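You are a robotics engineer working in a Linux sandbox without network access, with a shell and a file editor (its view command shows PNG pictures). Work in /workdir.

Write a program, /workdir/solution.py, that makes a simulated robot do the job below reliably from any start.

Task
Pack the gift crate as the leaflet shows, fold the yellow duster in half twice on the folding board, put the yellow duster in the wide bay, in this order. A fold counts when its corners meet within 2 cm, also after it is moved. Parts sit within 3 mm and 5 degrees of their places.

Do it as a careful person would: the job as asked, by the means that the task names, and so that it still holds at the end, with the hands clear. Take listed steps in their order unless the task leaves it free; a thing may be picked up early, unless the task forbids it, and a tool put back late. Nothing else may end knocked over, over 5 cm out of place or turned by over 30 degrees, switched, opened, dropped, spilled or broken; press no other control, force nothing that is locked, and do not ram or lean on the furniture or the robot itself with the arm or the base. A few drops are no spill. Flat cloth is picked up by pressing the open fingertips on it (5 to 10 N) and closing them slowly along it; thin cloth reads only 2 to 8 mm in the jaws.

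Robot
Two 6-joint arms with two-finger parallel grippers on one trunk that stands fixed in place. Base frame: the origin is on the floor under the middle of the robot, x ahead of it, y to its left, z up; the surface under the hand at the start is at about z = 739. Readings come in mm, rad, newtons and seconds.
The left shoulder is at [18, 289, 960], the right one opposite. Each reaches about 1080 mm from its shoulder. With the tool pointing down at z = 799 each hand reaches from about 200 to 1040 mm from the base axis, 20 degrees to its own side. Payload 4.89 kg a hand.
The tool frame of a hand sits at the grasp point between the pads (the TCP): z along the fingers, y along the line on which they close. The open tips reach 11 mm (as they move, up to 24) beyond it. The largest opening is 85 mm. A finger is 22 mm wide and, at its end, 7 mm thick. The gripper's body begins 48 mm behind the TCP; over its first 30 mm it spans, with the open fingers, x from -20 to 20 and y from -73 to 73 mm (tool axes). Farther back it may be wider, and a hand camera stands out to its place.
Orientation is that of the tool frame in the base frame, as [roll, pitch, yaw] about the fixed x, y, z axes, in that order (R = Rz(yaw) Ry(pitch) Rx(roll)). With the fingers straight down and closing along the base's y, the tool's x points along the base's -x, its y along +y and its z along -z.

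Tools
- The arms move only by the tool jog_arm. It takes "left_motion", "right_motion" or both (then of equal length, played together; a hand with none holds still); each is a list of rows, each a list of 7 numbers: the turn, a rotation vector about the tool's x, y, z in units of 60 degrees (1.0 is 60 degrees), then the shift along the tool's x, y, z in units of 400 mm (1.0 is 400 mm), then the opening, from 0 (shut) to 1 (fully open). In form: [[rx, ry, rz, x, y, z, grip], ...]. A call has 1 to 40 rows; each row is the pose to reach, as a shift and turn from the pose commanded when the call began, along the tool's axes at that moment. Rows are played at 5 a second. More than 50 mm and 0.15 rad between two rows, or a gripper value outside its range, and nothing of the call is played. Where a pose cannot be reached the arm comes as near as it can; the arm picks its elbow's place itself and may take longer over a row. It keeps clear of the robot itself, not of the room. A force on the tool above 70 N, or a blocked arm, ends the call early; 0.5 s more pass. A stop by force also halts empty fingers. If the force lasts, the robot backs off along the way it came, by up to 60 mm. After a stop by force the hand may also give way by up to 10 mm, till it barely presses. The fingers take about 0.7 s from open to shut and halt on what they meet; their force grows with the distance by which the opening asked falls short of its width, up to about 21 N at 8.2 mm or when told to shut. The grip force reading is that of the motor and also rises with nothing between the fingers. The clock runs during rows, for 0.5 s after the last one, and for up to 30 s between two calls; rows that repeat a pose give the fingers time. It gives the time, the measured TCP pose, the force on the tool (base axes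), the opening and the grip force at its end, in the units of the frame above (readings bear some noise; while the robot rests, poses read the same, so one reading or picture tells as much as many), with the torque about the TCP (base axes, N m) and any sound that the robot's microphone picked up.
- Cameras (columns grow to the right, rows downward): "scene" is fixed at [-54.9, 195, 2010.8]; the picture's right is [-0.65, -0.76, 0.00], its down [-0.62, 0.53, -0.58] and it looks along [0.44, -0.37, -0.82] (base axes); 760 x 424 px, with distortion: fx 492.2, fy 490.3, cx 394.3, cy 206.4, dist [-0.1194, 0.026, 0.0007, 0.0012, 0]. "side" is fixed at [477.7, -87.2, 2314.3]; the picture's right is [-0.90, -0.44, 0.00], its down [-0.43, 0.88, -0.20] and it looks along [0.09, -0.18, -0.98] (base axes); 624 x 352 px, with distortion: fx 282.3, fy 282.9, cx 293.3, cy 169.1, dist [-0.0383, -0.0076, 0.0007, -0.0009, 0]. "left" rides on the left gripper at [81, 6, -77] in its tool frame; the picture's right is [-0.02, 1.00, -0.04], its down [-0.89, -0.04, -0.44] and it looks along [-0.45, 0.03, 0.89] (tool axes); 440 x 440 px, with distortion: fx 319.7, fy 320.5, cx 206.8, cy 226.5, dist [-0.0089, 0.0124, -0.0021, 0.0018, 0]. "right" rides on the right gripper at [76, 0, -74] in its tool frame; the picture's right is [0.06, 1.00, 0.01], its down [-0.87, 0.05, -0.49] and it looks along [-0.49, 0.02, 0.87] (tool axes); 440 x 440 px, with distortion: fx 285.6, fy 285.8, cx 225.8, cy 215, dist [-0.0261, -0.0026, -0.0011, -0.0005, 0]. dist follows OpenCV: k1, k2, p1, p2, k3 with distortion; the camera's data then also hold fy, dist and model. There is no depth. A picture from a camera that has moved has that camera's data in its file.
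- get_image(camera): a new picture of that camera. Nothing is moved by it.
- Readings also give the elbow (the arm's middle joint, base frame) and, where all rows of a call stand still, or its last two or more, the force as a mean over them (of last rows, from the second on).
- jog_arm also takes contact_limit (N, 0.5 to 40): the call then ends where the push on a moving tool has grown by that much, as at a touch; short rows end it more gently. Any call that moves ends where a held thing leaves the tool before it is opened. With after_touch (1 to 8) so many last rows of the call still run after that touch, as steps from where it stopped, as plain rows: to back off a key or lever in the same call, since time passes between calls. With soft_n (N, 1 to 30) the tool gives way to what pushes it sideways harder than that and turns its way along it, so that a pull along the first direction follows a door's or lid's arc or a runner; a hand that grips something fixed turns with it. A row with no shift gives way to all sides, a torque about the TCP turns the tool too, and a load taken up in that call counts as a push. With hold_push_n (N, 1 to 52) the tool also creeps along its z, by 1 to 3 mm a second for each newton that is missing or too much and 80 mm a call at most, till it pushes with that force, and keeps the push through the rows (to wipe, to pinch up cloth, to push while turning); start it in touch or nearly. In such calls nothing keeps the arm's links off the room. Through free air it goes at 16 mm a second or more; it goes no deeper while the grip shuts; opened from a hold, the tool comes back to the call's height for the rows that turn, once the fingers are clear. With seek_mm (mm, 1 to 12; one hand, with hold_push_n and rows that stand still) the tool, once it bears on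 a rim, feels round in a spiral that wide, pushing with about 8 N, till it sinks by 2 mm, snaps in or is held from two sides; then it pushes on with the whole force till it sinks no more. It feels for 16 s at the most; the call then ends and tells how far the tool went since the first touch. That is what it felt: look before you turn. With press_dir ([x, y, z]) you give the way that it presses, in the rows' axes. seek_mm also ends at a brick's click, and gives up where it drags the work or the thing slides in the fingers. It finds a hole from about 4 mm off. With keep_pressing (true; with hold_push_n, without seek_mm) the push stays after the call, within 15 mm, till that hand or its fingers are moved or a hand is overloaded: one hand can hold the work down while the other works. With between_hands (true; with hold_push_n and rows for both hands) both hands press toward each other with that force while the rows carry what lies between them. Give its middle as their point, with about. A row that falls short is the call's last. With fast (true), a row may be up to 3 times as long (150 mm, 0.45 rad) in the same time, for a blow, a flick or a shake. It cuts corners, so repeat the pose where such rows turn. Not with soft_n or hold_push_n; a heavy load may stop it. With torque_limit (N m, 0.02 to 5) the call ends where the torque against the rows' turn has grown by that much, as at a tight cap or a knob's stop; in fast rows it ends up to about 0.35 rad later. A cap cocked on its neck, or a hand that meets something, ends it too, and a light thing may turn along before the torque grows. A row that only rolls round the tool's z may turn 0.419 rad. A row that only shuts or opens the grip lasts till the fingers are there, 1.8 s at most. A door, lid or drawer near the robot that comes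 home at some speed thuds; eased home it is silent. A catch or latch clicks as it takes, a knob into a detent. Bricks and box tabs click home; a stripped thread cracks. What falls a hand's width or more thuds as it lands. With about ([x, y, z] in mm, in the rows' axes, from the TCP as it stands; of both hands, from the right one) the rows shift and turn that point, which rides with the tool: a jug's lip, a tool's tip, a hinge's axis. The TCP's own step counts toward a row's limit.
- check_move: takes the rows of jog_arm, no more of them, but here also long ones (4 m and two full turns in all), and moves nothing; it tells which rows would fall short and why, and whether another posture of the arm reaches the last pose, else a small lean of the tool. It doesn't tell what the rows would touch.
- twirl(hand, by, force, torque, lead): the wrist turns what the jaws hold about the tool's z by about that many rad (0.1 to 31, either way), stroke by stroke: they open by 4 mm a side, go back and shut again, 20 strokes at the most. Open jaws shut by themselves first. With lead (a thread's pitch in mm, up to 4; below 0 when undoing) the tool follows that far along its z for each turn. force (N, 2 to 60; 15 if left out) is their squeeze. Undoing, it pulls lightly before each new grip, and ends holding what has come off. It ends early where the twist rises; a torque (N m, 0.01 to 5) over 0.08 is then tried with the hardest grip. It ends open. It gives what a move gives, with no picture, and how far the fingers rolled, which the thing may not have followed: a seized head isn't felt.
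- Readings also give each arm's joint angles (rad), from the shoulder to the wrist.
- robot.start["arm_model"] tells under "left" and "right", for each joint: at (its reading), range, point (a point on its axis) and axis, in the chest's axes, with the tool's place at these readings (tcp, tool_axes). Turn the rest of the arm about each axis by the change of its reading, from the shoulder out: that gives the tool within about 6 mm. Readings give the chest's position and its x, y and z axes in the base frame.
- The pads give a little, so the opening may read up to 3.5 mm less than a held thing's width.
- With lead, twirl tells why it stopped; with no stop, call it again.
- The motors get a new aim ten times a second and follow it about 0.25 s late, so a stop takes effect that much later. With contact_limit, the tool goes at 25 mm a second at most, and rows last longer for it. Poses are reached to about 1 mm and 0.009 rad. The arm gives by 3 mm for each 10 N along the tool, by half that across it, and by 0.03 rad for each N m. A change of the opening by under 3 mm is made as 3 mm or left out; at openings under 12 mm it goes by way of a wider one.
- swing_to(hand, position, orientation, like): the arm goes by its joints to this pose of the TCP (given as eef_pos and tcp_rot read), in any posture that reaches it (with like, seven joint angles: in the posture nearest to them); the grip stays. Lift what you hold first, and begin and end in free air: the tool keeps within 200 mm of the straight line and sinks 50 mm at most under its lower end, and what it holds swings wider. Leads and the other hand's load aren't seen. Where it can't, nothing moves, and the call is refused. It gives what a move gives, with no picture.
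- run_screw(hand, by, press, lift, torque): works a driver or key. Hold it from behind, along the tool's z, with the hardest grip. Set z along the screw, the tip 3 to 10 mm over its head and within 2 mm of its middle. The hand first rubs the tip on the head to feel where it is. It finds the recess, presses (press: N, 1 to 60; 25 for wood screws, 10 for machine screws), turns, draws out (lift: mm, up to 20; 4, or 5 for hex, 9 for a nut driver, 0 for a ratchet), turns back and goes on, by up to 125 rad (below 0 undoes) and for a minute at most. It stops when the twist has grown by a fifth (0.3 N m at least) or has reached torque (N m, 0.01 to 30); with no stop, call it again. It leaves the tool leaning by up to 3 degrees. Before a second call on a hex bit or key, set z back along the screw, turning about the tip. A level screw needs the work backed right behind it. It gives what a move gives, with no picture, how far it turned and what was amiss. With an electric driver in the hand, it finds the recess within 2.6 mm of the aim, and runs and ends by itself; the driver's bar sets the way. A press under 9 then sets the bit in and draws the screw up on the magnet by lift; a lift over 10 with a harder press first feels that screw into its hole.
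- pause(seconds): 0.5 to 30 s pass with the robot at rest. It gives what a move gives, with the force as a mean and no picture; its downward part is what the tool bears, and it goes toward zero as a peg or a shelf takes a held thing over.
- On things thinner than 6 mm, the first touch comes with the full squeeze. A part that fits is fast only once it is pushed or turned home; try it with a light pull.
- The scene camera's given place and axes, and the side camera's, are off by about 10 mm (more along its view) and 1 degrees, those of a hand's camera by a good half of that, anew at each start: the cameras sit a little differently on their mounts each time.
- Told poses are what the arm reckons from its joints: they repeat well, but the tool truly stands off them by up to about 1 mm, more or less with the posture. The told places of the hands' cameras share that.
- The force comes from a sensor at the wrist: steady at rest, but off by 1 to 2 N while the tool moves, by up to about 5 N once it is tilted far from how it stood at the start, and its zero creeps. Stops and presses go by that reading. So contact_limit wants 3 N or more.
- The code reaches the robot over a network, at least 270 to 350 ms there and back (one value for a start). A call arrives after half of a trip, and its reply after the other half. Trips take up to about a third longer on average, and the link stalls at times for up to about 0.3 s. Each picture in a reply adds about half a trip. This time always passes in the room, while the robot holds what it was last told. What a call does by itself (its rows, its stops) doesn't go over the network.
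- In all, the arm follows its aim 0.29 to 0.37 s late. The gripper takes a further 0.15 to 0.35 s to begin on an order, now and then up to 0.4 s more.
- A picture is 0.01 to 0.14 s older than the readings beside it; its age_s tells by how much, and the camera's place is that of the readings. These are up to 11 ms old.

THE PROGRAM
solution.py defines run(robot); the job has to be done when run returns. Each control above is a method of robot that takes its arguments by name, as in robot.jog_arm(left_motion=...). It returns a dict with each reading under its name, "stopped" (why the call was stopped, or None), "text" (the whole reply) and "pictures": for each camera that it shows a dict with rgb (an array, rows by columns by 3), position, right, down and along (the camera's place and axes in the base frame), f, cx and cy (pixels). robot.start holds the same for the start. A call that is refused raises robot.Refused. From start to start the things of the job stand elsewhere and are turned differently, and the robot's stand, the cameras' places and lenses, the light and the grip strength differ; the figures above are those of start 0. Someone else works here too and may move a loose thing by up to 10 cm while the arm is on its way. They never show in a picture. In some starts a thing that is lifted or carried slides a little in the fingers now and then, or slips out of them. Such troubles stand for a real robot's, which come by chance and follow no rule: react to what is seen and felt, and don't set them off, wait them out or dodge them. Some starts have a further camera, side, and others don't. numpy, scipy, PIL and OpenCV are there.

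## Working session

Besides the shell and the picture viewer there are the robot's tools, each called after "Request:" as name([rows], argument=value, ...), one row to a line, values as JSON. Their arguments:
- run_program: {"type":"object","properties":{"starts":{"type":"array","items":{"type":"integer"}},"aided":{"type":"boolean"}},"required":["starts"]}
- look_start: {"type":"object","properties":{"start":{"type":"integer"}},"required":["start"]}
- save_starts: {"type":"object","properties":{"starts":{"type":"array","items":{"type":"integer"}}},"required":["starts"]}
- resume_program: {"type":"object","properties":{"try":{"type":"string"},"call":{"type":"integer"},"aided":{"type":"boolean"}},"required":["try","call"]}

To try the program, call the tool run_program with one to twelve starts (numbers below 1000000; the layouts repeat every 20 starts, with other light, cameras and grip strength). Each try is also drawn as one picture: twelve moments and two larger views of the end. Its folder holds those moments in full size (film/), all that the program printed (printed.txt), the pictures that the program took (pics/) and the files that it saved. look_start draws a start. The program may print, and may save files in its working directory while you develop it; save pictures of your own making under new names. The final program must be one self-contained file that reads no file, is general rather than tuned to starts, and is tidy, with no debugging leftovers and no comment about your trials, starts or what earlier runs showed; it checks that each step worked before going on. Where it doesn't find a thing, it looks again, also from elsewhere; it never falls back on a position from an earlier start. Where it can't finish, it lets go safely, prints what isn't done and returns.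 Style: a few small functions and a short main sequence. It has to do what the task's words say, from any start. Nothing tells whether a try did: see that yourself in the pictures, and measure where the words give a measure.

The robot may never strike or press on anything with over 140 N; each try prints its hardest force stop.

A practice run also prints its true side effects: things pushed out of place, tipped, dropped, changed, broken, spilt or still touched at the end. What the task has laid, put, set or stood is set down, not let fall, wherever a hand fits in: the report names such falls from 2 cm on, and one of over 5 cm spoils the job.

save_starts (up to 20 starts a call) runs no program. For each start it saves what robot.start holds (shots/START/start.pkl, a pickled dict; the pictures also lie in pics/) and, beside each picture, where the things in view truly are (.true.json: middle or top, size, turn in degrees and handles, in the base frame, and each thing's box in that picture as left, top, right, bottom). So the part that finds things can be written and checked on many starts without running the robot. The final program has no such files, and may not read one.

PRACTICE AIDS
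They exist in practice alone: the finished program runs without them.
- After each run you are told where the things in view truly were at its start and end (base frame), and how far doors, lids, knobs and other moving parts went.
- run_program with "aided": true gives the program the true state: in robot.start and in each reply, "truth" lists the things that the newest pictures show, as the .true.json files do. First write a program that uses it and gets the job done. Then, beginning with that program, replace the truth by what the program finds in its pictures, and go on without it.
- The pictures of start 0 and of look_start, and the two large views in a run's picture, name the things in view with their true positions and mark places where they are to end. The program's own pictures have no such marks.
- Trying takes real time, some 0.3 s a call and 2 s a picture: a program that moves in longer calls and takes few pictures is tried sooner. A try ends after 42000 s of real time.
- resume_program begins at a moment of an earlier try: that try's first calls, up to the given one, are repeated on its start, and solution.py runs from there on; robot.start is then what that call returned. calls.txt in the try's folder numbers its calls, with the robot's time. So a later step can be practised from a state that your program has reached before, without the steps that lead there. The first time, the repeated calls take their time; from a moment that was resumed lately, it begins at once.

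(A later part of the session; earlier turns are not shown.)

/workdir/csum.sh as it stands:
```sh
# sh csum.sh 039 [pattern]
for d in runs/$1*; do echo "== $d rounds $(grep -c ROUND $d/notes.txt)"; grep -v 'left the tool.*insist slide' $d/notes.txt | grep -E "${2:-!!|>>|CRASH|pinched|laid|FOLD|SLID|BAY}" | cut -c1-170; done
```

Request:
run_program(starts=[0,1,2,3,4,5,6,7,8,9,10,11], aided=true)

```text
start 0: the program ran to its end; ended at 1041 s after 571 calls; force stops 0; side effects: none; picture: runs/061_start0/film.png
truly, at the start (base frame, mm): long pale divider middle [762.0, -275.0, 763.0], turned -96.0 degrees; short dark divider middle [695.0, -268.0, 763.0], turned -96.0 degrees; long pale divider middle [797.0, -271.0, 763.0], turned -97.0 degrees; short dark divider middle [727.0, -279.0, 763.0], turned -98.0 degrees; name board middle [661.0, -264.0, 763.0], turned -96.0 degrees; feed bottle middle [501.0, -171.0, 782.0], turned 104.0 degrees; twine spool middle [476.0, -328.0, 770.0], turned -69.0 degrees; oil bottle middle [625.0, -371.0, 782.0], turned 167.0 degrees; seedling pot middle [588.0, -196.0, 770.0], turned 156.0 degrees; wax jar middle [718.0, -384.0, 769.0], turned -3.0 degrees; seedling pot middle [526.0, -274.0, 770.0], turned 149.0 degrees; yellow duster middle [656.0, 206.0, 759.0], its own corners [[726.0, 296.0, 768.0], [745.0, 225.0, 744.0], [578.0, 151.0, 744.0], [647.0, 267.0, 749.0]], 32% lying open; folding board top [682.0, 247.0, 744.0], turned -96.0 degrees; wide bay top [579.0, -21.0, 744.0], turned -107.0 degrees; gift crate middle [634.0, -38.0, 762.0], turned -107.0 degrees
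truly, at the end (base frame, mm): long pale divider middle [717.0, -63.0, 764.0], turned -108.0 degrees; short dark divider middle [705.0, -88.0, 764.0], turned -18.0 degrees; long pale divider middle [663.0, -45.0, 764.0], turned -108.0 degrees; short dark divider middle [721.0, -35.0, 764.0], turned -18.0 degrees; name board middle [499.0, 8.0, 764.0], turned -108.0 degrees; feed bottle middle [761.0, -19.0, 788.0], turned 123.0 degrees; twine spool middle [744.0, -73.0, 776.0], turned -66.0 degrees; oil bottle middle [728.0, -124.0, 788.0], turned -175.0 degrees; seedling pot middle [674.0, -106.0, 776.0], turned -107.0 degrees; wax jar middle [690.0, -54.0, 775.0], turned 105.0 degrees; seedling pot middle [707.0, -1.0, 776.0], turned -107.0 degrees; yellow duster middle [572.0, -40.0, 752.0], its own corners [[646.0, -4.0, 770.0], [627.0, -3.0, 749.0], [650.0, -1.0, 745.0], [645.0, -3.0, 745.0]], 24% lying open; folding board top [682.0, 247.0, 744.0], turned -96.0 degrees; wide bay top [579.0, -18.0, 744.0], turned -108.0 degrees; gift crate middle [634.0, -36.0, 762.0], turned -108.0 degrees; leaflet middle [979.0, -158.0, 871.0], turned -91.0 degrees

start 1: the program ran to its end; ended at 1312 s after 668 calls; force stops 0; side effects: none; picture: runs/061_start1/film.png
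truly, at the start (base frame, mm): long pale divider middle [660.0, -335.0, 758.0], turned 84.0 degrees; short dark divider middle [696.0, -339.0, 758.0], turned -96.0 degrees; long pale divider middle [802.0, -350.0, 758.0], turned -96.0 degrees; short dark divider middle [732.0, -340.0, 758.0], turned -96.0 degrees; name board middle [765.0, -360.0, 758.0], turned 85.0 degrees; feed bottle middle [448.0, -367.0, 778.0], turned 140.0 degrees; twine spool middle [586.0, -232.0, 765.0], turned 16.0 degrees; oil bottle middle [496.0, -266.0, 778.0], turned -174.0 degrees; seedling pot middle [570.0, -386.0, 765.0], turned 165.0 degrees; wax jar middle [691.0, -457.0, 764.0], turned -82.0 degrees; seedling pot middle [563.0, -304.0, 765.0], turned -123.0 degrees; yellow duster middle [664.0, 200.0, 754.0], its own corners [[719.0, 267.0, 738.0], [750.0, 199.0, 753.0], [563.0, 125.0, 738.0], [652.0, 275.0, 750.0]], 32% lying open; folding board top [681.0, 175.0, 737.0], turned -96.0 degrees; wide bay top [586.0, -89.0, 738.0], turned -96.0 degrees; gift crate middle [646.0, -96.0, 757.0], turned -96.0 degrees
truly, at the end (base frame, mm): long pale divider middle [733.0, -114.0, 759.0], turned 89.0 degrees; short dark divider middle [729.0, -143.0, 759.0], turned -1.0 degrees; long pale divider middle [674.0, -113.0, 759.0], turned -91.0 degrees; short dark divider middle [730.0, -85.0, 759.0], turned -1.0 degrees; name board middle [492.0, -111.0, 759.0], turned 89.0 degrees; feed bottle middle [765.0, -56.0, 784.0], turned 175.0 degrees; twine spool middle [763.0, -114.0, 771.0], turned 21.0 degrees; oil bottle middle [762.0, -171.0, 784.0], turned -169.0 degrees; seedling pot middle [702.0, -171.0, 771.0], turned 179.0 degrees; wax jar middle [704.0, -114.0, 770.0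], turned 28.0 degrees; seedling pot middle [704.0, -55.0, 771.0], turned -91.0 degrees; yellow duster middle [530.0, 155.0, 722.0], its own corners [[637.0, 14.0, 738.0], [456.0, 33.0, 656.0], [484.0, 289.0, 651.0], [656.0, 272.0, 738.0]], 71% lying open; folding board top [681.0, 175.0, 737.0], turned -96.0 degrees; wide bay top [580.0, -112.0, 738.0], turned -91.0 degrees; gift crate middle [640.0, -113.0, 757.0], turned -91.0 degrees; leaflet middle [980.0, -166.0, 859.0], turned -91.0 degrees

start 2: the program ran to its end; ended at 989 s after 503 calls; force stops 0; side effects: none; picture: runs/061_start2/film.png
truly, at the start (base frame, mm): long pale divider middle [713.0, 52.0, 764.0], turned -77.0 degrees; short dark divider middle [648.0, 41.0, 764.0], turned -76.0 degrees; long pale divider middle [746.0, 60.0, 764.0], turned -77.0 degrees; short dark divider middle [683.0, 36.0, 764.0], turned -77.0 degrees; name board middle [614.0, 38.0, 764.0], turned -74.0 degrees; feed bottle middle [501.0, 56.0, 783.0], turned -84.0 degrees; twine spool middle [497.0, -128.0, 771.0], turned -44.0 degrees; oil bottle middle [430.0, 38.0, 783.0], turned 61.0 degrees; seedling pot middle [576.0, -70.0, 771.0], turned -84.0 degrees; wax jar middle [527.0, -1.0, 770.0], turned 102.0 degrees; seedling pot middle [448.0, -63.0, 771.0], turned -60.0 degrees; yellow duster middle [439.0, 507.0, 761.0], its own corners [[501.0, 590.0, 759.0], [524.0, 527.0, 752.0], [342.0, 417.0, 746.0], [409.0, 580.0, 754.0]], 34% lying open; folding board top [462.0, 516.0, 745.0], turned -77.0 degrees; wide bay top [468.0, 241.0, 746.0], turned -83.0 degrees; gift crate middle [524.0, 248.0, 763.0], turned -83.0 degrees; wooden pot middle [888.0, -220.0, 1208.0], turned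 -74.0 degrees
truly, at the end (base frame, mm): long pale divider middle [607.0, 260.0, 765.0], turned -83.0 degrees; short dark divider middle [606.0, 233.0, 765.0], turned 7.0 degrees; long pale divider middle [552.0, 253.0, 765.0], turned -83.0 degrees; short dark divider middle [600.0, 286.0, 765.0], turned 7.0 degrees; name board middle [386.0, 232.0, 765.0], turned -83.0 degrees; feed bottle middle [630.0, 316.0, 788.0], turned -41.0 degrees; twine spool middle [636.0, 263.0, 777.0], turned -47.0 degrees; oil bottle middle [643.0, 209.0, 788.0], turned 85.0 degrees; seedling pot middle [586.0, 202.0, 776.0], turned -173.0 degrees; wax jar middle [579.0, 256.0, 776.0], turned 81.0 degrees; seedling pot middle [573.0, 309.0, 776.0], turned -83.0 degrees; yellow duster middle [371.0, 510.0, 745.0], its own corners [[275.0, 356.0, 727.0], [222.0, 609.0, 741.0], [474.0, 662.0, 750.0], [522.0, 408.0, 746.0]], 97% lying open; folding board top [462.0, 516.0, 745.0], turned -77.0 degrees; wide bay top [466.0, 242.0, 746.0], turned -83.0 degrees

start 3: the program ran to its end; ended at 986 s after 515 calls; force stops 0; side effects: none; picture: runs/061_start3/film.png
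truly, at the start (base frame, mm): long pale divider middle [584.0, -97.0, 767.0], turned -84.0 degrees; short dark divider middle [616.0, -94.0, 767.0], turned -84.0 degrees; long pale divider middle [712.0, -84.0, 767.0], turned -84.0 degrees; short dark divider middle [648.0, -90.0, 767.0], turned -84.0 degrees; name board middle [680.0, -87.0, 767.0], turned -84.0 degrees; feed bottle middle [511.0, -72.0, 785.0], turned -146.0 degrees; twine spool middle [452.0, -74.0, 774.0], turned -22.0 degrees; oil bottle middle [380.0, -57.0, 785.0], turned 131.0 degrees; seedling pot middle [538.0, -181.0, 773.0], turned 64.0 degrees; wax jar middle [444.0, -208.0, 773.0], turned 36.0 degrees; seedling pot middle [389.0, -124.0, 773.0], turned 104.0 degrees; yellow duster middle [515.0, 427.0, 766.0], its own corners [[591.0, 508.0, 758.0], [596.0, 433.0, 765.0], [417.0, 363.0, 749.0], [501.0, 491.0, 772.0]], 31% lying open; folding board top [493.0, 406.0, 749.0], turned -84.0 degrees; wide bay top [455.0, 139.0, 749.0], turned -94.0 degrees; leaflet middle [857.0, 157.0, 883.0], turned -76.0 degrees; gift crate middle [510.0, 136.0, 766.0], turned -94.0 degrees
truly, at the end (base frame, mm): long pale divider middle [592.0, 130.0, 768.0], turned -93.0 degrees; short dark divider middle [587.0, 105.0, 768.0], turned -4.0 degrees; long pale divider middle [538.0, 133.0, 768.0], turned -94.0 degrees; short dark divider middle [590.0, 157.0, 768.0], turned -3.0 degrees; name board middle [654.0, -97.0, 762.0], turned -81.0 degrees; feed bottle middle [623.0, 181.0, 791.0], turned -111.0 degrees; twine spool middle [619.0, 129.0, 779.0], turned -1.0 degrees; oil bottle middle [616.0, 76.0, 791.0], turned 151.0 degrees; seedling pot middle [562.0, 79.0, 779.0], turned 176.0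 degrees; wax jar middle [565.0, 132.0, 778.0], turned 86.0 degrees; seedling pot middle [567.0, 184.0, 779.0], turned 86.0 degrees; yellow duster middle [401.0, 449.0, 750.0], its own corners [[311.0, 305.0, 744.0], [263.0, 561.0, 744.0], [522.0, 586.0, 744.0], [537.0, 337.0, 751.0]], 89% lying open; folding board top [493.0, 406.0, 749.0], turned -84.0 degrees; wide bay top [454.0, 139.0, 749.0], turned -94.0 degrees; blue work shorts middle [471.0, 925.0, 770.0], its own corners (two of the hem, then the upper outer ends) [[528.0, 888.0, 745.0], [497.0, 992.0, 745.0], [495.0, 988.0, 783.0], [543.0, 944.0, 745.0]], the middle of its top edge [461.0, 1013.0, 775.0], 25% lying open

start 4: the program ran to its end; ended at 1043 s after 552 calls; force stops 0; side effects: none; picture: runs/061_start4/film.png
truly, at the start (base frame, mm): long pale divider middle [699.0, -271.0, 759.0], turned -95.0 degrees; short dark divider middle [629.0, -265.0, 759.0], turned -95.0 degrees; long pale divider middle [734.0, -274.0, 759.0], turned -95.0 degrees; short dark divider middle [664.0, -268.0, 759.0], turned -95.0 degrees; name board middle [594.0, -262.0, 759.0], turned -95.0 degrees; feed bottle middle [400.0, -287.0, 779.0], turned -174.0 degrees; twine spool middle [466.0, -256.0, 767.0], turned 39.0 degrees; oil bottle middle [462.0, -157.0, 779.0], turned -11.0 degrees; seedling pot middle [537.0, -362.0, 766.0], turned 163.0 degrees; wax jar middle [406.0, -360.0, 766.0], turned 40.0 degrees; seedling pot middle [540.0, -190.0, 766.0], turned 90.0 degrees; yellow duster middle [600.0, 210.0, 755.0], its own corners [[700.0, 288.0, 756.0], [686.0, 237.0, 746.0], [499.0, 153.0, 740.0], [564.0, 277.0, 757.0]], 31% lying open; folding board top [603.0, 249.0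, 739.0], turned -95.0 degrees; wide bay top [507.0, -22.0, 740.0], turned -108.0 degrees; wooden pot middle [779.0, -583.0, 1205.0], turned -93.0 degrees; gift crate middle [563.0, -40.0, 758.0], turned -108.0 degrees
truly, at the end (base frame, mm): long pale divider middle [652.0, -70.0, 760.0], turned -107.0 degrees; short dark divider middle [656.0, -41.0, 760.0], turned -18.0 degrees; long pale divider middle [596.0, -52.0, 760.0], turned -108.0 degrees; short dark divider middle [640.0, -95.0, 760.0], turned -18.0 degrees; name board middle [427.0, 2.0, 760.0], turned -108.0 degrees; feed bottle middle [697.0, -25.0, 785.0], turned -139.0 degrees; twine spool middle [681.0, -78.0, 773.0], turned 42.0 degrees; oil bottle middle [661.0, -133.0, 785.0], turned 9.0 degrees; seedling pot middle [606.0, -115.0, 772.0], turned 162.0 degrees; wax jar middle [624.0, -61.0, 772.0], turned 12.0 degrees; seedling pot middle [641.0, -6.0, 772.0], turned 73.0 degrees; yellow duster middle [501.0, -48.0, 745.0], its own corners [[577.0, -12.0, 757.0], [580.0, -10.0, 743.0], [577.0, -17.0, 742.0], [575.0, -16.0, 741.0]], 25% lying open; folding board top [603.0, 249.0, 739.0], turned -95.0 degrees; wide bay top [508.0, -24.0, 740.0], turned -108.0 degrees; gift crate middle [565.0, -42.0, 758.0], turned -108.0 degrees; leaflet middle [917.0, -72.0, 875.0], turned -85.0 degrees

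start 5: the program ran to its end; ended at 1002 s after 525 calls; force stops 0; side effects: none; picture: runs/061_start5/film.png
truly, at the start (base frame, mm): long pale divider middle [789.0, -18.0, 760.0], turned -80.0 degrees; short dark divider middle [718.0, -25.0, 760.0], turned -80.0 degrees; long pale divider middle [824.0, -5.0, 760.0], turned -80.0 degrees; short dark divider middle [753.0, -18.0, 760.0], turned -80.0 degrees; name board middle [680.0, -22.0, 760.0], turned -80.0 degrees; feed bottle middle [535.0, -170.0, 780.0], turned -139.0 degrees; twine spool middle [580.0, 24.0, 767.0], turned 9.0 degrees; oil bottle middle [595.0, -165.0, 780.0], turned -175.0 degrees; seedling pot middle [743.0, -146.0, 767.0], turned 96.0 degrees; wax jar middle [497.0, -95.0, 766.0], turned 161.0 degrees; seedling pot middle [489.0, 10.0, 767.0], turned 162.0 degrees; yellow duster middle [531.0, 472.0, 757.0], its own corners [[613.0, 556.0, 755.0], [616.0, 508.0, 742.0], [429.0, 402.0, 740.0], [529.0, 533.0, 749.0]], 31% lying open; folding board top [560.0, 465.0, 739.0], turned -80.0 degrees; wide bay top [527.0, 184.0, 740.0], turned -80.0 degrees; gift crate middle [588.0, 195.0, 759.0], turned -80.0 degrees; wooden pot middle [946.0, -293.0, 1205.0], turned -77.0 degrees
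truly, at the end (base frame, mm): long pale divider middle [619.0, 200.0, 761.0], turned -79.0 degrees; short dark divider middle [680.0, 182.0, 761.0], turned 11.0 degrees; long pale divider middle [679.0, 212.0, 761.0], turned -80.0 degrees; short dark divider middle [668.0, 240.0, 761.0], turned 11.0 degrees; name board middle [438.0, 168.0, 761.0], turned -79.0 degrees; feed bottle middle [698.0, 275.0, 786.0], turned -109.0 degrees; twine spool middle [710.0, 217.0, 774.0], turned 24.0 degrees; oil bottle middle [719.0, 159.0, 786.0], turned -145.0 degrees; seedling pot middle [659.0, 148.0, 773.0], turned 100.0 degrees; wax jar middle [648.0, 205.0, 773.0], turned 145.0 degrees; seedling pot middle [639.0, 263.0, 773.0], turned -169.0 degrees; yellow duster middle [527.0, 161.0, 744.0], its own corners [[593.0, 214.0, 742.0], [568.0, 236.0, 743.0], [570.0, 238.0, 742.0], [571.0, 238.0, 741.0]], 27% lying open; folding board top [560.0, 465.0, 739.0], turned -80.0 degrees; wide bay top [526.0, 184.0, 740.0], turned -79.0 degrees; gift crate middle [586.0, 195.0, 759.0], turned -79.0 degrees

start 6: the program ran to its end; ended at 983 s after 534 calls; force stops 0; side effects: none; picture: runs/061_start6/film.png
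truly, at the start (base frame, mm): long pale divider middle [706.0, -343.0, 772.0], turned -98.0 degrees; short dark divider middle [632.0, -332.0, 772.0], turned -98.0 degrees; long pale divider middle [743.0, -348.0, 772.0], turned -98.0 degrees; short dark divider middle [669.0, -337.0, 772.0], turned -98.0 degrees; name board middle [595.0, -326.0, 772.0], turned -98.0 degrees; feed bottle middle [498.0, -251.0, 794.0], turned -137.0 degrees; twine spool middle [408.0, -335.0, 780.0], turned 154.0 degrees; oil bottle middle [444.0, -272.0, 794.0], turned 169.0 degrees; seedling pot middle [496.0, -358.0, 780.0], turned -133.0 degrees; wax jar middle [400.0, -399.0, 779.0], turned 157.0 degrees; seedling pot middle [648.0, -462.0, 780.0], turned 82.0 degrees; yellow duster middle [616.0, 173.0, 767.0], its own corners [[714.0, 225.0, 756.0], [708.0, 145.0, 758.0], [495.0, 153.0, 751.0], [634.0, 237.0, 770.0]], 31% lying open; folding board top [641.0, 182.0, 751.0], turned -98.0 degrees; wide bay top [528.0, -111.0, 752.0], turned -99.0 degrees; wooden pot middle [763.0, -659.0, 1218.0], turned -96.0 degrees; gift crate middle [590.0, -121.0, 771.0], turned -99.0 degrees
truly, at the end (base frame, mm): long pale divider middle [686.0, -135.0, 773.0], turned -98.0 degrees; short dark divider middle [678.0, -164.0, 773.0], turned -9.0 degrees; long pale divider middle [624.0, -125.0, 773.0], turned -98.0 degrees; short dark divider middle [686.0, -104.0, 773.0], turned -9.0 degrees; name board middle [437.0, -98.0, 773.0], turned -99.0 degrees; feed bottle middle [727.0, -80.0, 800.0], turned -123.0 degrees; twine spool middle [717.0, -140.0, 787.0], turned 124.0 degrees; oil bottle middle [708.0, -199.0, 800.0], turned 168.0 degrees; seedling pot middle [664.0,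 -70.0, 786.0], turned -99.0 degrees; wax jar middle [656.0, -131.0, 786.0], turned -143.0 degrees; seedling pot middle [646.0, -191.0, 786.0], turned 172.0 degrees; yellow duster middle [523.0, -131.0, 756.0], its own corners [[594.0, -80.0, 763.0], [589.0, -82.0, 755.0], [591.0, -77.0, 754.0], [593.0, -80.0, 753.0]], 26% lying open; folding board top [641.0, 182.0, 751.0], turned -98.0 degrees; wide bay top [528.0, -111.0, 752.0], turned -99.0 degrees; gift crate middle [590.0, -120.0, 771.0], turned -99.0 degrees; leaflet middle [938.0, -231.0, 871.0], turned -105.0 degrees

start 7: the program ran to its end; ended at 972 s after 496 calls; force stops 0; side effects: none; picture: runs/061_start7/film.png
truly, at the start (base frame, mm): long pale divider middle [770.0, -377.0, 766.0], turned 78.0 degrees; short dark divider middle [665.0, -366.0, 766.0], turned -102.0 degrees; long pale divider middle [699.0, -373.0, 766.0], turned 78.0 degrees; short dark divider middle [733.0, -380.0, 766.0], turned -102.0 degrees; name board middle [630.0, -359.0, 766.0], turned -102.0 degrees; feed bottle middle [655.0, -491.0, 786.0], turned 158.0 degrees; twine spool middle [542.0, -248.0, 774.0], turned -96.0 degrees; oil bottle middle [476.0, -232.0, 786.0], turned -6.0 degrees; seedling pot middle [534.0, -441.0, 774.0], turned -53.0 degrees; wax jar middle [463.0, -428.0, 773.0], turned -40.0 degrees; seedling pot middle [523.0, -338.0, 774.0], turned 73.0 degrees; yellow duster middle [725.0, 117.0, 763.0], its own corners [[823.0, 183.0, 763.0], [829.0, 118.0, 747.0], [613.0, 49.0, 747.0], [670.0, 205.0, 747.0]], 37% lying open; folding board top [702.0, 147.0, 746.0], turned -102.0 degrees; wide bay top [575.0, -99.0, 747.0], turned -103.0 degrees; gift crate middle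 [633.0, -112.0, 765.0], turned -103.0 degrees; wooden pot middle [774.0, -700.0, 1211.0], turned -100.0 degrees
truly, at the end (base frame, mm): long pale divider middle [665.0, -119.0, 767.0], turned 77.0 degrees; short dark divider middle [712.0, -159.0, 767.0], turned -13.0 degrees; long pale divider middle [723.0, -132.0, 767.0], turned 77.0 degrees; short dark divider middle [726.0, -103.0, 767.0], turned -13.0 degrees; name board middle [491.0, -79.0, 767.0], turned -103.0 degrees; feed bottle middle [765.0, -82.0, 792.0], turned -128.0 degrees; twine spool middle [752.0, -138.0, 780.0], turned -97.0 degrees; oil bottle middle [738.0, -193.0, 792.0], turned -7.0 degrees; seedling pot middle [681.0, -180.0, 780.0], turned -13.0 degrees; wax jar middle [694.0, -124.0, 779.0], turned 34.0 degrees; seedling pot middle [707.0, -70.0, 780.0], turned 77.0 degrees; yellow duster middle [568.0, -125.0, 756.0], its own corners [[644.0, -83.0, 764.0], [639.0, -82.0, 757.0], [634.0, -74.0, 749.0], [638.0, -86.0, 749.0]], 24% lying open; folding board top [702.0, 147.0, 746.0], turned -102.0 degrees; wide bay top [576.0, -99.0, 747.0], turned -103.0 degrees; gift crate middle [634.0, -112.0, 765.0], turned -103.0 degrees; leaflet middle [968.0, -198.0, 870.0], turned -112.0 degrees

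start 8: the program ran to its end; ended at 1467 s after 719 calls; force stops 0; side effects: none; picture: runs/061_start8/film.png
truly, at the start (base frame, mm): long pale divider middle [783.0, 16.0, 769.0], turned -76.0 degrees; short dark divider middle [711.0, -3.0, 769.0], turned -76.0 degrees; long pale divider middle [820.0, 25.0, 769.0], turned -76.0 degrees; short dark divider middle [747.0, 6.0, 769.0], turned -76.0 degrees; name board middle [674.0, -12.0, 769.0], turned -76.0 degrees; feed bottle middle [479.0, 30.0, 790.0], turned -63.0 degrees; twine spool middle [576.0, -156.0, 777.0], turned -134.0 degrees; oil bottle middle [480.0, -63.0, 790.0], turned 17.0 degrees; seedling pot middle [633.0, -113.0, 777.0], turned -63.0 degrees; wax jar middle [512.0, -151.0, 776.0], turned -174.0 degrees; seedling pot middle [601.0, -30.0, 777.0], turned -157.0 degrees; yellow duster middle [514.0, 462.0, 762.0], its own corners [[547.0, 541.0, 748.0], [606.0, 484.0, 751.0], [427.0, 394.0, 748.0], [480.0, 523.0, 751.0]], 34% lying open; folding board top [520.0, 475.0, 747.0], turned -76.0 degrees; wide bay top [526.0, 195.0, 748.0], turned -82.0 degrees; gift crate middle [589.0, 204.0, 768.0], turned -82.0 degrees
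truly, at the end (base frame, mm): long pale divider middle [683.0, 216.0, 770.0], turned -82.0 degrees; short dark divider middle [683.0, 185.0, 770.0], turned 8.0 degrees; long pale divider middle [621.0, 207.0, 770.0], turned 98.0 degrees; short dark divider middle [674.0, 246.0, 770.0], turned 8.0 degrees; name board middle [433.0, 179.0, 770.0], turned -82.0 degrees; feed bottle middle [707.0, 281.0, 797.0], turned -41.0 degrees; twine spool middle [715.0, 221.0, 783.0], turned -96.0 degrees; oil bottle middle [724.0, 160.0, 797.0], turned 41.0 degrees; seedling pot middle [661.0, 152.0, 783.0], turned 8.0 degrees; wax jar middle [652.0, 210.0, 782.0], turned 180.0 degrees; seedling pot middle [644.0, 272.0, 783.0], turned -82.0 degrees; yellow duster middle [528.0, 156.0, 759.0], its own corners [[580.0, 214.0, 749.0], [565.0, 229.0, 755.0], [573.0, 236.0, 752.0], [575.0, 216.0, 750.0]], 23% lying open; folding board top [520.0, 475.0, 747.0], turned -76.0 degrees; wide bay top [525.0, 193.0, 748.0], turned -82.0 degrees; gift crate middle [588.0, 202.0, 768.0], turned -82.0 degrees; leaflet middle [928.0, 158.0, 875.0], turned -71.0 degrees

start 9: the program ran to its end; ended at 952 s after 499 calls; force stops 0; side effects: none; picture: runs/061_start9/film.png
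truly, at the start (base frame, mm): long pale divider middle [815.0, 8.0, 759.0], turned -76.0 degrees; short dark divider middle [750.0, -8.0, 759.0], turned -76.0 degrees; long pale divider middle [848.0, 17.0, 759.0], turned -76.0 degrees; short dark divider middle [782.0, 0.0, 759.0], turned -76.0 degrees; name board middle [718.0, -20.0, 759.0], turned -74.0 degrees; feed bottle middle [556.0, 21.0, 779.0], turned -100.0 degrees; twine spool middle [654.0, 51.0, 766.0], turned -46.0 degrees; oil bottle middle [523.0, -22.0, 779.0], turned 119.0 degrees; seedling pot middle [662.0, -104.0, 766.0], turned 113.0 degrees; wax jar middle [618.0, -32.0, 765.0], turned 8.0 degrees; seedling pot middle [596.0, -119.0, 766.0], turned -68.0 degrees; yellow duster middle [552.0, 456.0, 755.0], its own corners [[612.0, 560.0, 754.0], [643.0, 504.0, 740.0], [478.0, 364.0, 740.0], [450.0, 503.0, 740.0]], 38% lying open; folding board top [560.0, 471.0, 740.0], turned -76.0 degrees; wide bay top [567.0, 201.0, 741.0], turned -73.0 degrees; gift crate middle [622.0, 218.0, 758.0], turned -73.0 degrees
truly, at the end (base frame, mm): long pale divider middle [707.0, 243.0, 760.0], turned -73.0 degrees; short dark divider middle [696.0, 268.0, 760.0], turned 17.0 degrees; long pale divider middle [652.0, 226.0, 760.0], turned -73.0 degrees; short dark divider middle [711.0, 214.0, 760.0], turned 17.0 degrees; name board middle [487.0, 175.0, 760.0], turned -73.0 degrees; feed bottle middle [718.0, 305.0, 784.0], turned -68.0 degrees; twine spool middle [735.0, 251.0, 772.0], turned -27.0 degrees; oil bottle middle [751.0, 198.0, 784.0], turned 137.0 degrees; seedling pot middle [694.0, 182.0, 772.0], turned -163.0 degrees; wax jar middle [679.0, 235.0, 771.0], turned 56.0 degrees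; seedling pot middle [664.0, 286.0, 772.0], turned -73.0 degrees; yellow duster middle [511.0, 600.0, 741.0], its own corners [[398.0, 513.0, 740.0], [401.0, 516.0, 752.0], [657.0, 574.0, 743.0], [653.0, 573.0, 741.0]], 49% lying open; folding board top [560.0, 471.0, 740.0], turned -76.0 degrees; wide bay top [567.0, 200.0, 741.0], turned -73.0 degrees; gift crate middle [622.0, 217.0, 758.0], turned -73.0 degrees

start 10: the program ran to its end; ended at 1050 s after 546 calls; force stops 0; side effects: none; picture: runs/061_start10/film.png
truly, at the start (base frame, mm): long pale divider middle [532.0, -216.0, 764.0], turned 81.0 degrees; short dark divider middle [568.0, -222.0, 764.0], turned -99.0 degrees; long pale divider middle [677.0, -239.0, 764.0], turned -99.0 degrees; short dark divider middle [604.0, -227.0, 764.0], turned -99.0 degrees; name board middle [643.0, -220.0, 764.0], turned 79.0 degrees; feed bottle middle [402.0, -130.0, 785.0], turned -2.0 degrees; twine spool middle [503.0, -115.0, 772.0], turned 140.0 degrees; oil bottle middle [508.0, -338.0, 785.0], turned -96.0 degrees; seedling pot middle [574.0, -341.0, 771.0], turned 100.0 degrees; wax jar middle [459.0, -165.0, 771.0], turned 77.0 degrees; seedling pot middle [367.0, -243.0, 771.0], turned 83.0 degrees; yellow duster middle [582.0, 302.0, 760.0], its own corners [[636.0, 367.0, 743.0], [676.0, 305.0, 747.0], [487.0, 250.0, 743.0], [546.0, 374.0, 743.0]], 30% lying open; wide bay top [458.0, 22.0, 743.0], turned -97.0 degrees; wooden pot middle [695.0, -550.0, 1207.0], turned -97.0 degrees; gift crate middle [520.0, 14.0, 763.0], turned -97.0 degrees; leaflet middle [822.0, -36.0, 862.0], turned -98.0 degrees
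truly, at the end (base frame, mm): long pale divider middle [615.0, 3.0, 765.0], turned -97.0 degrees; short dark divider middle [614.0, 32.0, 765.0], turned -7.0 degrees; long pale divider middle [553.0, 10.0, 765.0], turned -97.0 degrees; short dark divider middle [607.0, -27.0, 765.0], turned -7.0 degrees; name board middle [367.0, 34.0, 765.0], turned 83.0 degrees; feed bottle middle [653.0, 58.0, 791.0], turned 29.0 degrees; twine spool middle [647.0, -2.0, 778.0], turned -157.0 degrees; oil bottle middle [639.0, -61.0, 791.0], turned -65.0 degrees; seedling pot middle [577.0, -52.0, 777.0], turned 83.0 degrees; wax jar middle [583.0, 7.0, 777.0], turned 115.0 degrees; seedling pot middle [591.0, 66.0, 777.0], turned 83.0 degrees; yellow duster middle [493.0, 345.0, 746.0], its own corners [[360.0, 301.0, 750.0], [612.0, 273.0, 747.0], [612.0, 258.0, 743.0], [357.0, 313.0, 737.0]], 50% lying open; folding board top [582.0, 292.0, 742.0], turned -99.0 degrees; wide bay top [458.0, 21.0, 743.0], turned -97.0 degrees; gift crate middle [520.0, 14.0, 763.0], turned -97.0 degrees

start 11: the program ran to its end; ended at 1029 s after 552 calls; force stops 0; side effects: none; picture: runs/061_start11/film.png
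truly, at the start (base frame, mm): long pale divider middle [623.0, -393.0, 758.0], turned -103.0 degrees; short dark divider middle [551.0, -377.0, 758.0], turned -103.0 degrees; long pale divider middle [656.0, -410.0, 758.0], turned -104.0 degrees; short dark divider middle [587.0, -385.0, 758.0], turned -103.0 degrees; name board middle [517.0, -362.0, 758.0], turned -105.0 degrees; feed bottle middle [698.0, -518.0, 779.0], turned 9.0 degrees; twine spool middle [360.0, -349.0, 766.0], turned 166.0 degrees; oil bottle middle [394.0, -251.0, 779.0], turned 143.0 degrees; seedling pot middle [433.0, -351.0, 765.0], turned 108.0 degrees; wax jar middle [401.0, -440.0, 765.0], turned -82.0 degrees; seedling pot middle [332.0, -428.0, 765.0], turned -168.0 degrees; yellow duster middle [580.0, 133.0, 753.0], its own corners [[695.0, 159.0, 745.0], [670.0, 87.0, 749.0], [461.0, 105.0, 737.0], [586.0, 211.0, 742.0]], 35% lying open; folding board top [599.0, 135.0, 737.0], turned -103.0 degrees; wide bay top [480.0, -111.0, 738.0], turned -106.0 degrees; gift crate middle [540.0, -128.0, 757.0], turned -106.0 degrees
truly, at the end (base frame, mm): long pale divider middle [633.0, -156.0, 759.0], turned -107.0 degrees; short dark divider middle [620.0, -182.0, 759.0], turned -17.0 degrees; long pale divider middle [574.0, -138.0, 759.0], turned -106.0 degrees; short dark divider middle [638.0, -126.0, 759.0], turned -17.0 degrees; name board middle [396.0, -87.0, 759.0], turned -107.0 degrees; twine spool middle [661.0, -166.0, 772.0], turned 152.0 degrees; oil bottle middle [645.0, -223.0, 785.0], turned 154.0 degrees; seedling pot middle [586.0, -205.0, 771.0], turned 73.0 degrees; wax jar middle [603.0, -148.0, 771.0], turned -11.0 degrees; seedling pot middle [621.0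, -90.0, 771.0], turned 163.0 degrees; yellow duster middle [474.0, -133.0, 742.0], its own corners [[544.0, -84.0, 746.0], [545.0, -89.0, 742.0], [548.0, -89.0, 739.0], [549.0, -91.0, 738.0]], 25% lying open; folding board top [599.0, 135.0, 737.0], turned -103.0 degrees; wide bay top [483.0, -111.0, 738.0], turned -107.0 degrees; gift crate middle [542.0, -129.0, 757.0], turned -107.0 degrees; leaflet middle [865.0, -236.0, 862.0], turned -107.0 degrees
```

```bash
cd /workdir; python3 psum.py 061 6 | grep -v '  load' | cut -c1-200; sh csum.sh 061 'CRASH|FLAT|FOLD|END|took|hold |fold2' | cut -c1-130
```

```text
061_start0  loR0.7h-0.1 loR~29, loR~30,0.4h0.3 shR1.5h-0.3 shR0.5h0.1 twR twR1.7 feR0.7 feR1.1 oiR0.4 seR0.6 seR0.9 waR0.4 naR1.2h0.0t=682 | min crate 0.87 part -0.30
      179 BLOCKED (-0.4 0.5 1.3 y0 t8)
061_start1  loR~41,0.4h0.3 loR1.3h0.4 shR0.3h0.2 shR~54,~16, shR1.7h0.3 twR0.5 feR1.3 oiR0.9 seR1.0 seR0.7 waR1.3 naR~42,0.3h0.4t=683 | min crate 0.58 part 0.44
061_start10  loR~4,1.4h0.9 loR1.3h0.9 shL1.0h-0.1 shL~42,0.4h-0.2 twL1.7 feL0.3 oiL oiR0.6 seR0.2 seR seR seR1.2 waR0.9 naL0.4h0.0t=703 | min crate 0.77 part -0.27
      long: 145 down 4.8 (-0.5 0.0 -4.2 y-0 t0)
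061_start11  loR~43,0.6h0.1 loR~42,0.4h0.4 shR0.9h-0.3 shR~39,2.1h0.3 twR twR2.3 feR2.8 feR0.6 oiR1.6 seR0.3 seR1.0 waR1.7 naR~40,1.0h0.9t=677 | min crate 0.73 part -0.35
061_start2  loL1.3h0.0 loL~35,0.9h-0.1 shL~6,0.2h0.4 shL1.0h0.4 twL twL twR0.2 feL1.7 oiL0.8 seL0.9 seL2.7 seL0.7 waL0.4 naL0.4h0.1t=723 | min crate 0.75 part -0.34
061_start3  loR~53,~19, loR1.9h0.3 loR0.2h0.3 shL0.8h0.5 shL1.2h0.6 twL1.3 feL0.4 oiL0.9 seL1.5 seL seL seR0.2 waR0.6 naLt=719 | min crate 0.72 part -0.35
      154 BLOCKED (-1.0 -0.0 -18.5 y-0 t0)
      long: 185 confirm 0.57 0.96 [-5.4  0.2 -0. ] (4.5 -0.9 0.4 y-0 t0)
061_start4  loR1.2h-0.5 loR0.6h0.0 shR0.5h0.1 shL~57,~19, shL1.4h0.6 twL1.7 feL1.5 oiL1.3 seL0.8 seL1.4 waL1.1 naL~38,0.1h0.3t=663 | min crate 0.75 part 0.45
061_start5  loL~43,1.4h0.6 loL0.1h0.4 shL~4,0.4h1.0 shL1.1h0.5 twL1.4 feL0.4 oiL1.3 seL1.6 seL0.9 waL1.6 naL~42,1.6h0.3t=617 | min crate 0.77 part 0.50
      short: 254 down 4.5 (-0.5 -0.6 -1.2 y0 t1)
061_start6  loR0.9h-1.7 loR1.4h-1.6 shR0.9h-1.7 shR1.6h-1.6 twR0.6 feR1.6 oiR1.0 seR1.2 seR3.3 seR1.1 waR waR1.9 naR1.3h-1.3t=636 | min crate 0.83 part -0.58
      long: 107 confirm 0.85 0.95 [ 1.1  0.2 -0. ] (-2.2 -0.9 -1.6 y0 t0)
      long: 107 confirm 0.83 0.97 [ 0.2 -0.  -0.1] (-2.4 -0.9 -1.5 y0 t0)
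      long: 155 confirm 0.82 0.97 [ 0.   0.1 -0. ] (-2.1 -1.0 -1.6 y0 t0)
061_start7  loR0.5h1.0 loR0.2h1.1 shR1.2h1.0 shR0.2h1.5 twR0.9 feR1.6 oiR1.6 seR0.8 seR1.2 waR1.6 naR1.3h1.0t=610 | min crate 0.86 part 0.49
061_start8  loL1.6h1.6 loL~25, loL~24, loL0.4h1.4 shL1.7h1.5 shL1.3h1.5 twL1.2 feL0.4 oiL0.4 seL0.3 seL1.2 waL1.5 naL1.1h1.1t=741 | min crate 0.69 part 0.57
      204 BLOCKED (-1.5 0.1 1.2 y0 t13)
061_start9  loL~37,1.9h1.2 loL~36,0.7h1.4 shL0.5h1.6 shL1.2h1.2 twL1.1 feL0.9 oiL1.7 seL2.0 seL seL seR1.1 waR0.8 naR0.8h0.2t=661 | min crate 0.80 part -0.34
== runs/061_start0 rounds 2
820 FLAT True -204.0 10
841 hold left 119 30 48
845 hold right -78 30 48
852 took [2.1, 2.9] [247, 254, 244, 260, 369, 341] [[33, -118, 5], [-213, -93, 1], [-220, 150, 12], [34, 142, 6]]
878 FOLD1 [27, 2, 245, 261, 263, 243] [[39, -119, 5], [24, -100, 18], [37, 145, 6], [35, 143, 5]]
878 fold2 right 10
943 hold right 2 45 48
949 took [2.9] [29, 2, 244, 265, 266, 243] [[-230, -50, 2], [-208, -37, 15], [37, -52, 5], [35, -51, 5]]
976 FOLD2 [25, 5, 21, 26, 25, 17] [[38, -49, 31], [35, -35, 11], [41, -54, 6], [37, -50, 5]]
1004 hold right -50 0 48
1010 took [3.6] [24, 4, 20, 24, 25, 16] [[-113, -103, 29], [-112, -87, 10], [-104, -105, 5], [-107, -102, 5]]
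1041 END [28, 5, 23, 25, 25, 18] [[-9, -253, 31], [-28, -254, 10], [-5, -249, 6], [-10, -252, 6]]
== runs/061_start1 rounds 6
1043 FLAT True -223.0 10
1065 hold left 95 45 48
1069 hold right -92 30 48
1076 took [0.0, 0.0] [210, 259, 258, 239, 355, 326] [[25, 119, 6], [28, -92, 8], [-227, -131, -14], [-211, 128, -30]]
1105 FOLD1 [212, 259, 258, 239, 355, 328] [[25, 119, 6], [28, -94, 7], [-227, -131, -15], [-211, 128, -30]]
1105 fold2 right 10
1209 hold right -67 30 48
1216 took [0.0] [234, 227, 260, 257, 348, 345] [[14, -120, 6], [-218, -122, -30], [-215, 137, -45], [7, 137, 6]]
1244 FOLD2 [233, 228, 259, 257, 349, 345] [[14, -120, 6], [-217, -122, -31], [-216, 137, -45], [7, 137, 6]]
1271 hold right -46 0 48
1278 took [0.0] [199, 193, 257, 258, 326, 322] [[-28, -166, 6], [-210, -166, -76], [-208, 92, -81], [-36, 93, 6]]
1311 END [199, 193, 257, 258, 326, 322] [[-28, -166, 6], [-210, -166, -76], [-208, 92, -81], [-36, 93, 6]]
== runs/061_start10 rounds 3
909 FLAT True -204.5 10
933 hold left 105 45 48
938 hold right -86 15 40
945 took [1.6, 3.2] [252, 257, 252, 256, 367, 351] [[-229, -115, 21], [-209, 136, 9], [44, 132, 6], [26, -125, 6]]
972 FOLD1 [254, 258, 16, 18, 252, 259] [[43, -120, 20], [30, 134, 13], [45, 132, 6], [31, -126, 8]]
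972 fold2 right 40
1047 hold right 27 45 48
1048 CRASH [('run', 1720), ('fold_duster', 1602), ('second_fold', 1567), ('fold', 1533), ('take_edge', 1500), ('play', 1628), ('pl
== runs/061_start11 rounds 1
793 FLAT True -204.5 30
818 hold left 116 45 40
822 hold right -78 0 48
828 took [1.9, 1.6] [253, 255, 254, 259, 365, 357] [[33, -115, 7], [-220, -106, 6], [-219, 149, 14], [37, 144, 7]]
857 FOLD1 [12, 6, 254, 260, 265, 248] [[34, -117, 7], [38, -106, 10], [43, 148, 7], [46, 143, 7]]
857 fold2 right 10
927 hold right -5 0 48
933 took [2.4] [11, 6, 259, 265, 270, 253] [[-226, -54, 10], [-214, -58, 10], [45, -48, 7], [39, -53, 7]]
962 FOLD2 [6, 5, 3, 10, 5, 4] [[47, -47, 12], [42, -49, 10], [45, -49, 8], [40, -52, 7]]
990 hold right -47 0 48
997 took [3.2] [3, 5, 4, 6, 3, 4] [[-104, -99, 11], [-107, -101, 10], [-102, -101, 8], [-107, -104, 7]]
1029 END [6, 2, 4, 11, 9, 5] [[-6, -227, 16], [-4, -231, 12], [-1, -231, 9], [1, -232, 8]]
== runs/061_start2 rounds 4
964 FLAT True -204.5 10
988 hold left 114 45 48
988 CRASH [('run', 1720), ('fold_duster', 1600), ('first_fold', 1542), ('fold', 1532), ('reach_out', 1463)] Failed("no hand gets a
== runs/061_start3 rounds 3
934 FLAT True -204.5 50
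984 hold left 146 45 48
984 CRASH [('run', 1720), ('fold_duster', 1600), ('first_fold', 1542), ('fold', 1532), ('reach_out', 1463)] Failed("no hand gets a
== runs/061_start4 rounds 2
809 FLAT True -205.0 30
832 hold left 138 45 48
836 hold right -53 45 48
842 took [9.9, 13.2] [252, 254, 250, 254, 359, 355] [[33, -93, 7], [-219, -79, 19], [-212, 171, 0], [43, 162, 7]]
869 FOLD1 [3, 1, 256, 256, 257, 256] [[38, -94, 7], [41, -94, 8], [41, 163, 8], [43, 162, 7]]
869 fold2 right 10
939 hold right 3 45 48
946 took [3.2] [6, 1, 247, 243, 242, 248] [[-211, -43, -15], [-216, -39, -13], [31, -51, 7], [31, -50, 7]]
974 FOLD2 [7, 2, 22, 20, 20, 22] [[49, -52, 20], [54, -52, 15], [33, -51, 8], [32, -49, 7]]
1004 hold right -46 0 48
1011 took [5.2] [12, 2, 12, 15, 15, 12] [[-106, -99, 21], [-99, -99, 11], [-111, -97, 7], [-110, -95, 7]]
1043 END [14, 2, 7, 16, 15, 8] [[-3, -262, 24], [0, -260, 10], [-2, -267, 9], [-4, -266, 8]]
== runs/061_start5 rounds 1
733 FLAT True -205.0 10
756 hold left 95 45 48
761 hold right -98 30 48
767 took [36.5, 36.5] [248, 257, 256, 239, 356, 352] [[42, -108, 7], [-206, -126, 2], [-222, 130, 9], [35, 131, 10]]
795 FOLD1 [7, 1, 243, 241, 242, 242] [[45, -109, 7], [42, -109, 14], [42, 134, 8], [42, 133, 7]]
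795 fold2 left 110
898 hold left 111 45 48
905 took [2.4] [11, 2, 262, 260, 263, 260] [[-224, 54, -1], [-223, 57, 10], [39, 53, 7], [37, 51, 7]]
929 FOLD2 [5, 2, 2, 4, 6, 3] [[40, 48, 10], [44, 50, 8], [43, 52, 7], [41, 51, 7]]
962 hold right -50 0 32
969 took [7.7] [18, 3, 4, 19, 22, 0] [[-119, -109, 9], [-102, -101, 7], [-98, -99, 7], [-102, -100, 7]]
1001 END [33, 1, 2, 32, 33, 4] [[-13, -254, 9], [-34, -228, 10], [-31, -226, 9], [-30, -226, 8]]
== runs/061_start6 rounds 1
749 FLAT True -204.5 10
773 hold left 100 45 48
777 hold right -83 30 48
782 took [27.2, 27.2] [243, 246, 251, 257, 357, 349] [[37, -116, 6], [-207, -114, 8], [-214, 138, 5], [33, 141, 6]]
810 FOLD1 [13, 31, 249, 260, 258, 252] [[40, -118, 6], [38, -109, 16], [33, 140, 31], [53, 143, 7]]
810 fold2 right 10
880 hold right 6 30 48
887 took [2.0] [15, 29, 247, 261, 258, 250] [[-228, -52, 6], [-217, -49, 16], [29, -31, 30], [33, -49, 7]]
914 FOLD2 [15, 8, 9, 23, 19, 9] [[33, -56, 29], [30, -51, 15], [36, -44, 14], [34, -49, 7]]
943 hold right -48 0 48
950 took [4.0] [12, 3, 8, 15, 17, 6] [[-112, -106, 18], [-112, -100, 7], [-104, -94, 7], [-106, -98, 6]]
982 END [9, 3, 5, 10, 9, 4] [[-9, -268, 18], [-14, -271, 10], [-12, -266, 9], [-10, -269, 8]]
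== runs/061_start7 rounds 1
732 FLAT True -204.0 10
757 hold left 98 30 48
761 hold right -91 30 48
768 took [1.7, 2.7] [247, 259, 241, 253, 364, 342] [[22, -139, 6], [-222, -107, 19], [-219, 134, 6], [39, 114, 8]]
797 FOLD1 [21, 10, 247, 257, 265, 238] [[31, -142, 6], [33, -123, 16], [37, 124, 14], [40, 115, 8]]
797 fold2 right 10
867 hold right 2 30 48
874 took [3.1] [22, 8, 247, 262, 269, 241] [[-231, -46, 3], [-209, -50, 9], [38, -53, 13], [32, -57, 9]]
903 FOLD2 [9, 17, 16, 20, 18, 11] [[48, -56, 23], [41, -57, 16], [49, -46, 7], [36, -57, 6]]
931 hold right -49 0 48
938 took [2.7] [6, 18, 18, 16, 23, 10] [[-116, -103, 23], [-115, -100, 17], [-105, -89, 7], [-119, -101, 7]]
971 END [8, 12, 12, 16, 20, 9] [[-8, -236, 23], [-14, -236, 16], [-20, -229, 8], [-14, -240, 8]]
== runs/061_start8 rounds 7
1172 FLAT False -205.0 40
1198 hold left 135 45 48
1202 hold right -59 45 48
1209 took [3.6, 2.0] [247, 260, 257, 257, 369, 353] [[34, 176, 1], [35, -71, 8], [-222, -91, 15], [-223, 170, 18]]
1239 FOLD1 [257, 261, 16, 2, 259, 258] [[41, 179, 1], [33, -78, 6], [49, -80, 9], [39, 181, 3]]
1239 fold2 right -30
1351 hold right -36 45 48
1358 took [2.4] [257, 258, 15, 3, 260, 256] [[31, -92, 6], [-226, -75, 16], [-229, -90, 19], [29, -90, 7]]
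1388 FOLD2 [17, 19, 12, 4, 18, 14] [[33, -92, 6], [46, -82, 11], [51, -94, 9], [33, -88, 7]]
1425 hold right -50 12 40
1432 took [3.6] [10, 9, 16, 4, 10, 8] [[-122, -104, 6], [-128, -99, 12], [-112, -103, 9], [-121, -100, 7]]
1466 END [22, 20, 11, 5, 23, 17] [[-8, -269, 7], [-19, -250, 13], [-10, -246, 10], [-13, -266, 8]]
== runs/061_start9 rounds 2
809 FLAT True -204.0 30
833 hold left 124 45 48
838 hold right -67 30 48
845 took [2.6, 1.6] [259, 255, 255, 247, 359, 360] [[44, -83, 6], [-215, -96, 7], [-223, 159, 11], [33, 164, 7]]
873 FOLD1 [13, 6, 253, 249, 256, 247] [[44, -83, 6], [40, -80, 19], [37, 174, 9], [38, 167, 7]]
873 fold2 left 140
951 CRASH [('run', 1720), ('fold_duster', 1602), ('second_fold', 1567), ('offer', 1489), ('foothold', 1256)] ValueError('attempt t
```

```bash
cd /workdir && awk '/PLAN twine/,/PLAN oil/' runs/061_start0/notes.txt | cut -c1-150; echo; awk '/PLAN name/,/PACKED/' runs/061_start3/notes.txt | cut -c1-150; grep CRASH runs/061_start10/notes.txt
```

```text
363 PLAN twine spool right 0
369 confirm -0.30 0.04 [-1.2 -7.5  0. ] (79.2 -21.9 0.4 y0 t0)
384 spot twine spool 0.79
384 PLAN twine spool right 0
390 confirm 0.84 0.40 [-0.5 -0.1  0. ] (0.9 -0.3 -0.1 y0 t0)
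390 confirm 0.85 0.92 [ 0.5 -0.1  0.1] (0.4 -0.2 -0.3 y0 t0)
397 grip None 40.9 (-0.0 -0.4 -0.8 y0 t0)
403 held 40.9 (-0.0 0.3 -0.4 y0 t1)
403 crate 0.89 [-0.   0.2 -0.1] (0.4 0.1 -0.0 y-0 t0)
405 held 40.9 (-0.6 -0.3 -0.8 y0 t0)
405 crate 0.91 [-0.1  0.2 -0. ] (0.4 0.1 -0.1 y-0 t0)
412 down 1.1 (-0.5 0.0 -0.7 y0 t1)
420 crate 0.92 [0.2 0.3 0. ] (0.2 -0.1 -0.1 y-0 t0)
420 confirm 0.92 0.99 [-0.7 -0.6  0. ] (-0.0 -0.6 0.4 y0 t0)
420 SET twine spool [-0.7 -1. ] 0 (-0.7 -1.5 0.4 y0 t0)
420 PLAN feed bottle right 0
426 confirm 0.65 0.93 [-0.   0.2  0. ] (0.7 -0.3 -0.6 y0 t0)
426 confirm 0.75 0.95 [ 0.1  0.  -0.1] (0.6 -0.3 -0.6 y0 t0)
432 grip None 22.0 (0.3 -0.5 0.5 y0 t0)
437 held 22.0 (0.1 -0.6 0.1 y0 t0)
437 crate 0.92 [-0.4 -0.  -0. ] (0.6 -0.0 -0.1 y-0 t0)
439 held 22.0 (-0.1 -0.2 -0.0 y0 t0)
439 crate 0.88 [-0.4 -0.3  0. ] (0.5 0.3 -0.2 y-0 t0)
447 down 1.0 (0.3 0.2 -0.6 y0 t0)
454 crate 0.92 [-0.3 -0.   0. ] (0.5 -0.0 -0.2 y-0 t0)
454 confirm 0.85 0.41 [-2.4 -0.9  0. ] (2.3 0.0 0.3 y0 t0)
454 SET feed bottle [-1.4 -1.9] 0 (0.2 -0.7 0.3 y-0 t0)
454 PLAN feed bottle right 0
460 confirm 0.60 0.63 [2.2 0.6 0. ] (0.1 -0.6 0.3 y0 t0)
460 confirm 0.72 0.72 [-0.1  0.   0.1] (0.2 -0.6 0.2 y0 t0)
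466 grip None 22.0 (-0.1 -0.4 0.8 y0 t0)
469 held 22.0 (-0.9 0.5 1.0 y0 t1)
469 crate 0.88 [-0.  -0.3  0. ] (0.5 0.2 -0.2 y-0 t0)
471 held 22.0 (-0.4 0.0 0.5 y0 t0)
471 crate 0.90 [-0.1 -0.1  0. ] (0.5 0.1 -0.2 y-0 t0)
479 down 0.0 (0.1 0.1 0.3 y0 t0)
487 crate 0.92 [ 0.1  0.1 -0. ] (0.3 -0.1 -0.1 y-0 t0)
487 confirm 0.87 0.38 [-1.1 -0.2  0. ] (0.5 0.4 0.3 y0 t0)
487 SET feed bottle [-1.  -0.8] 0 (-1.1 -0.1 0.3 y-0 t0)
487 PLAN oil bottle right 10

665 PLAN name board left 0
675 confirm 0.63 0.60 [-1.1 -0.6 -0. ] (0.5 0.1 0.1 y-0 t0)
675 confirm 0.65 0.72 [ 0.3  0.  -0.1] (0.3 0.1 0.2 y-0 t0)
684 grip None 4.4 (-0.2 0.2 0.7 y0 t0)
688 !! left stopped in row 4 (left hand): the held thing left the tool; the commanded pose is now the measured one [ 229.93 -188.27   -0.48] move trav
688 held 0.0 (-52.3 -19.8 -109.8 y5 t90)
688 LOST
705 spot name board 0.3
711 spot name board 0.31
719 spot name board 0.29
719 FAILED the name board is not to be found
719 PACKED
1048 CRASH [('run', 1720), ('fold_duster', 1602), ('second_fold', 1567), ('fold', 1533), ('take_edge', 1500), ('play', 1628), ('play', 314), ('call', 68), ('_answer', 54)] Refused('row 1 steps farther than a row can; nothing moved')
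```

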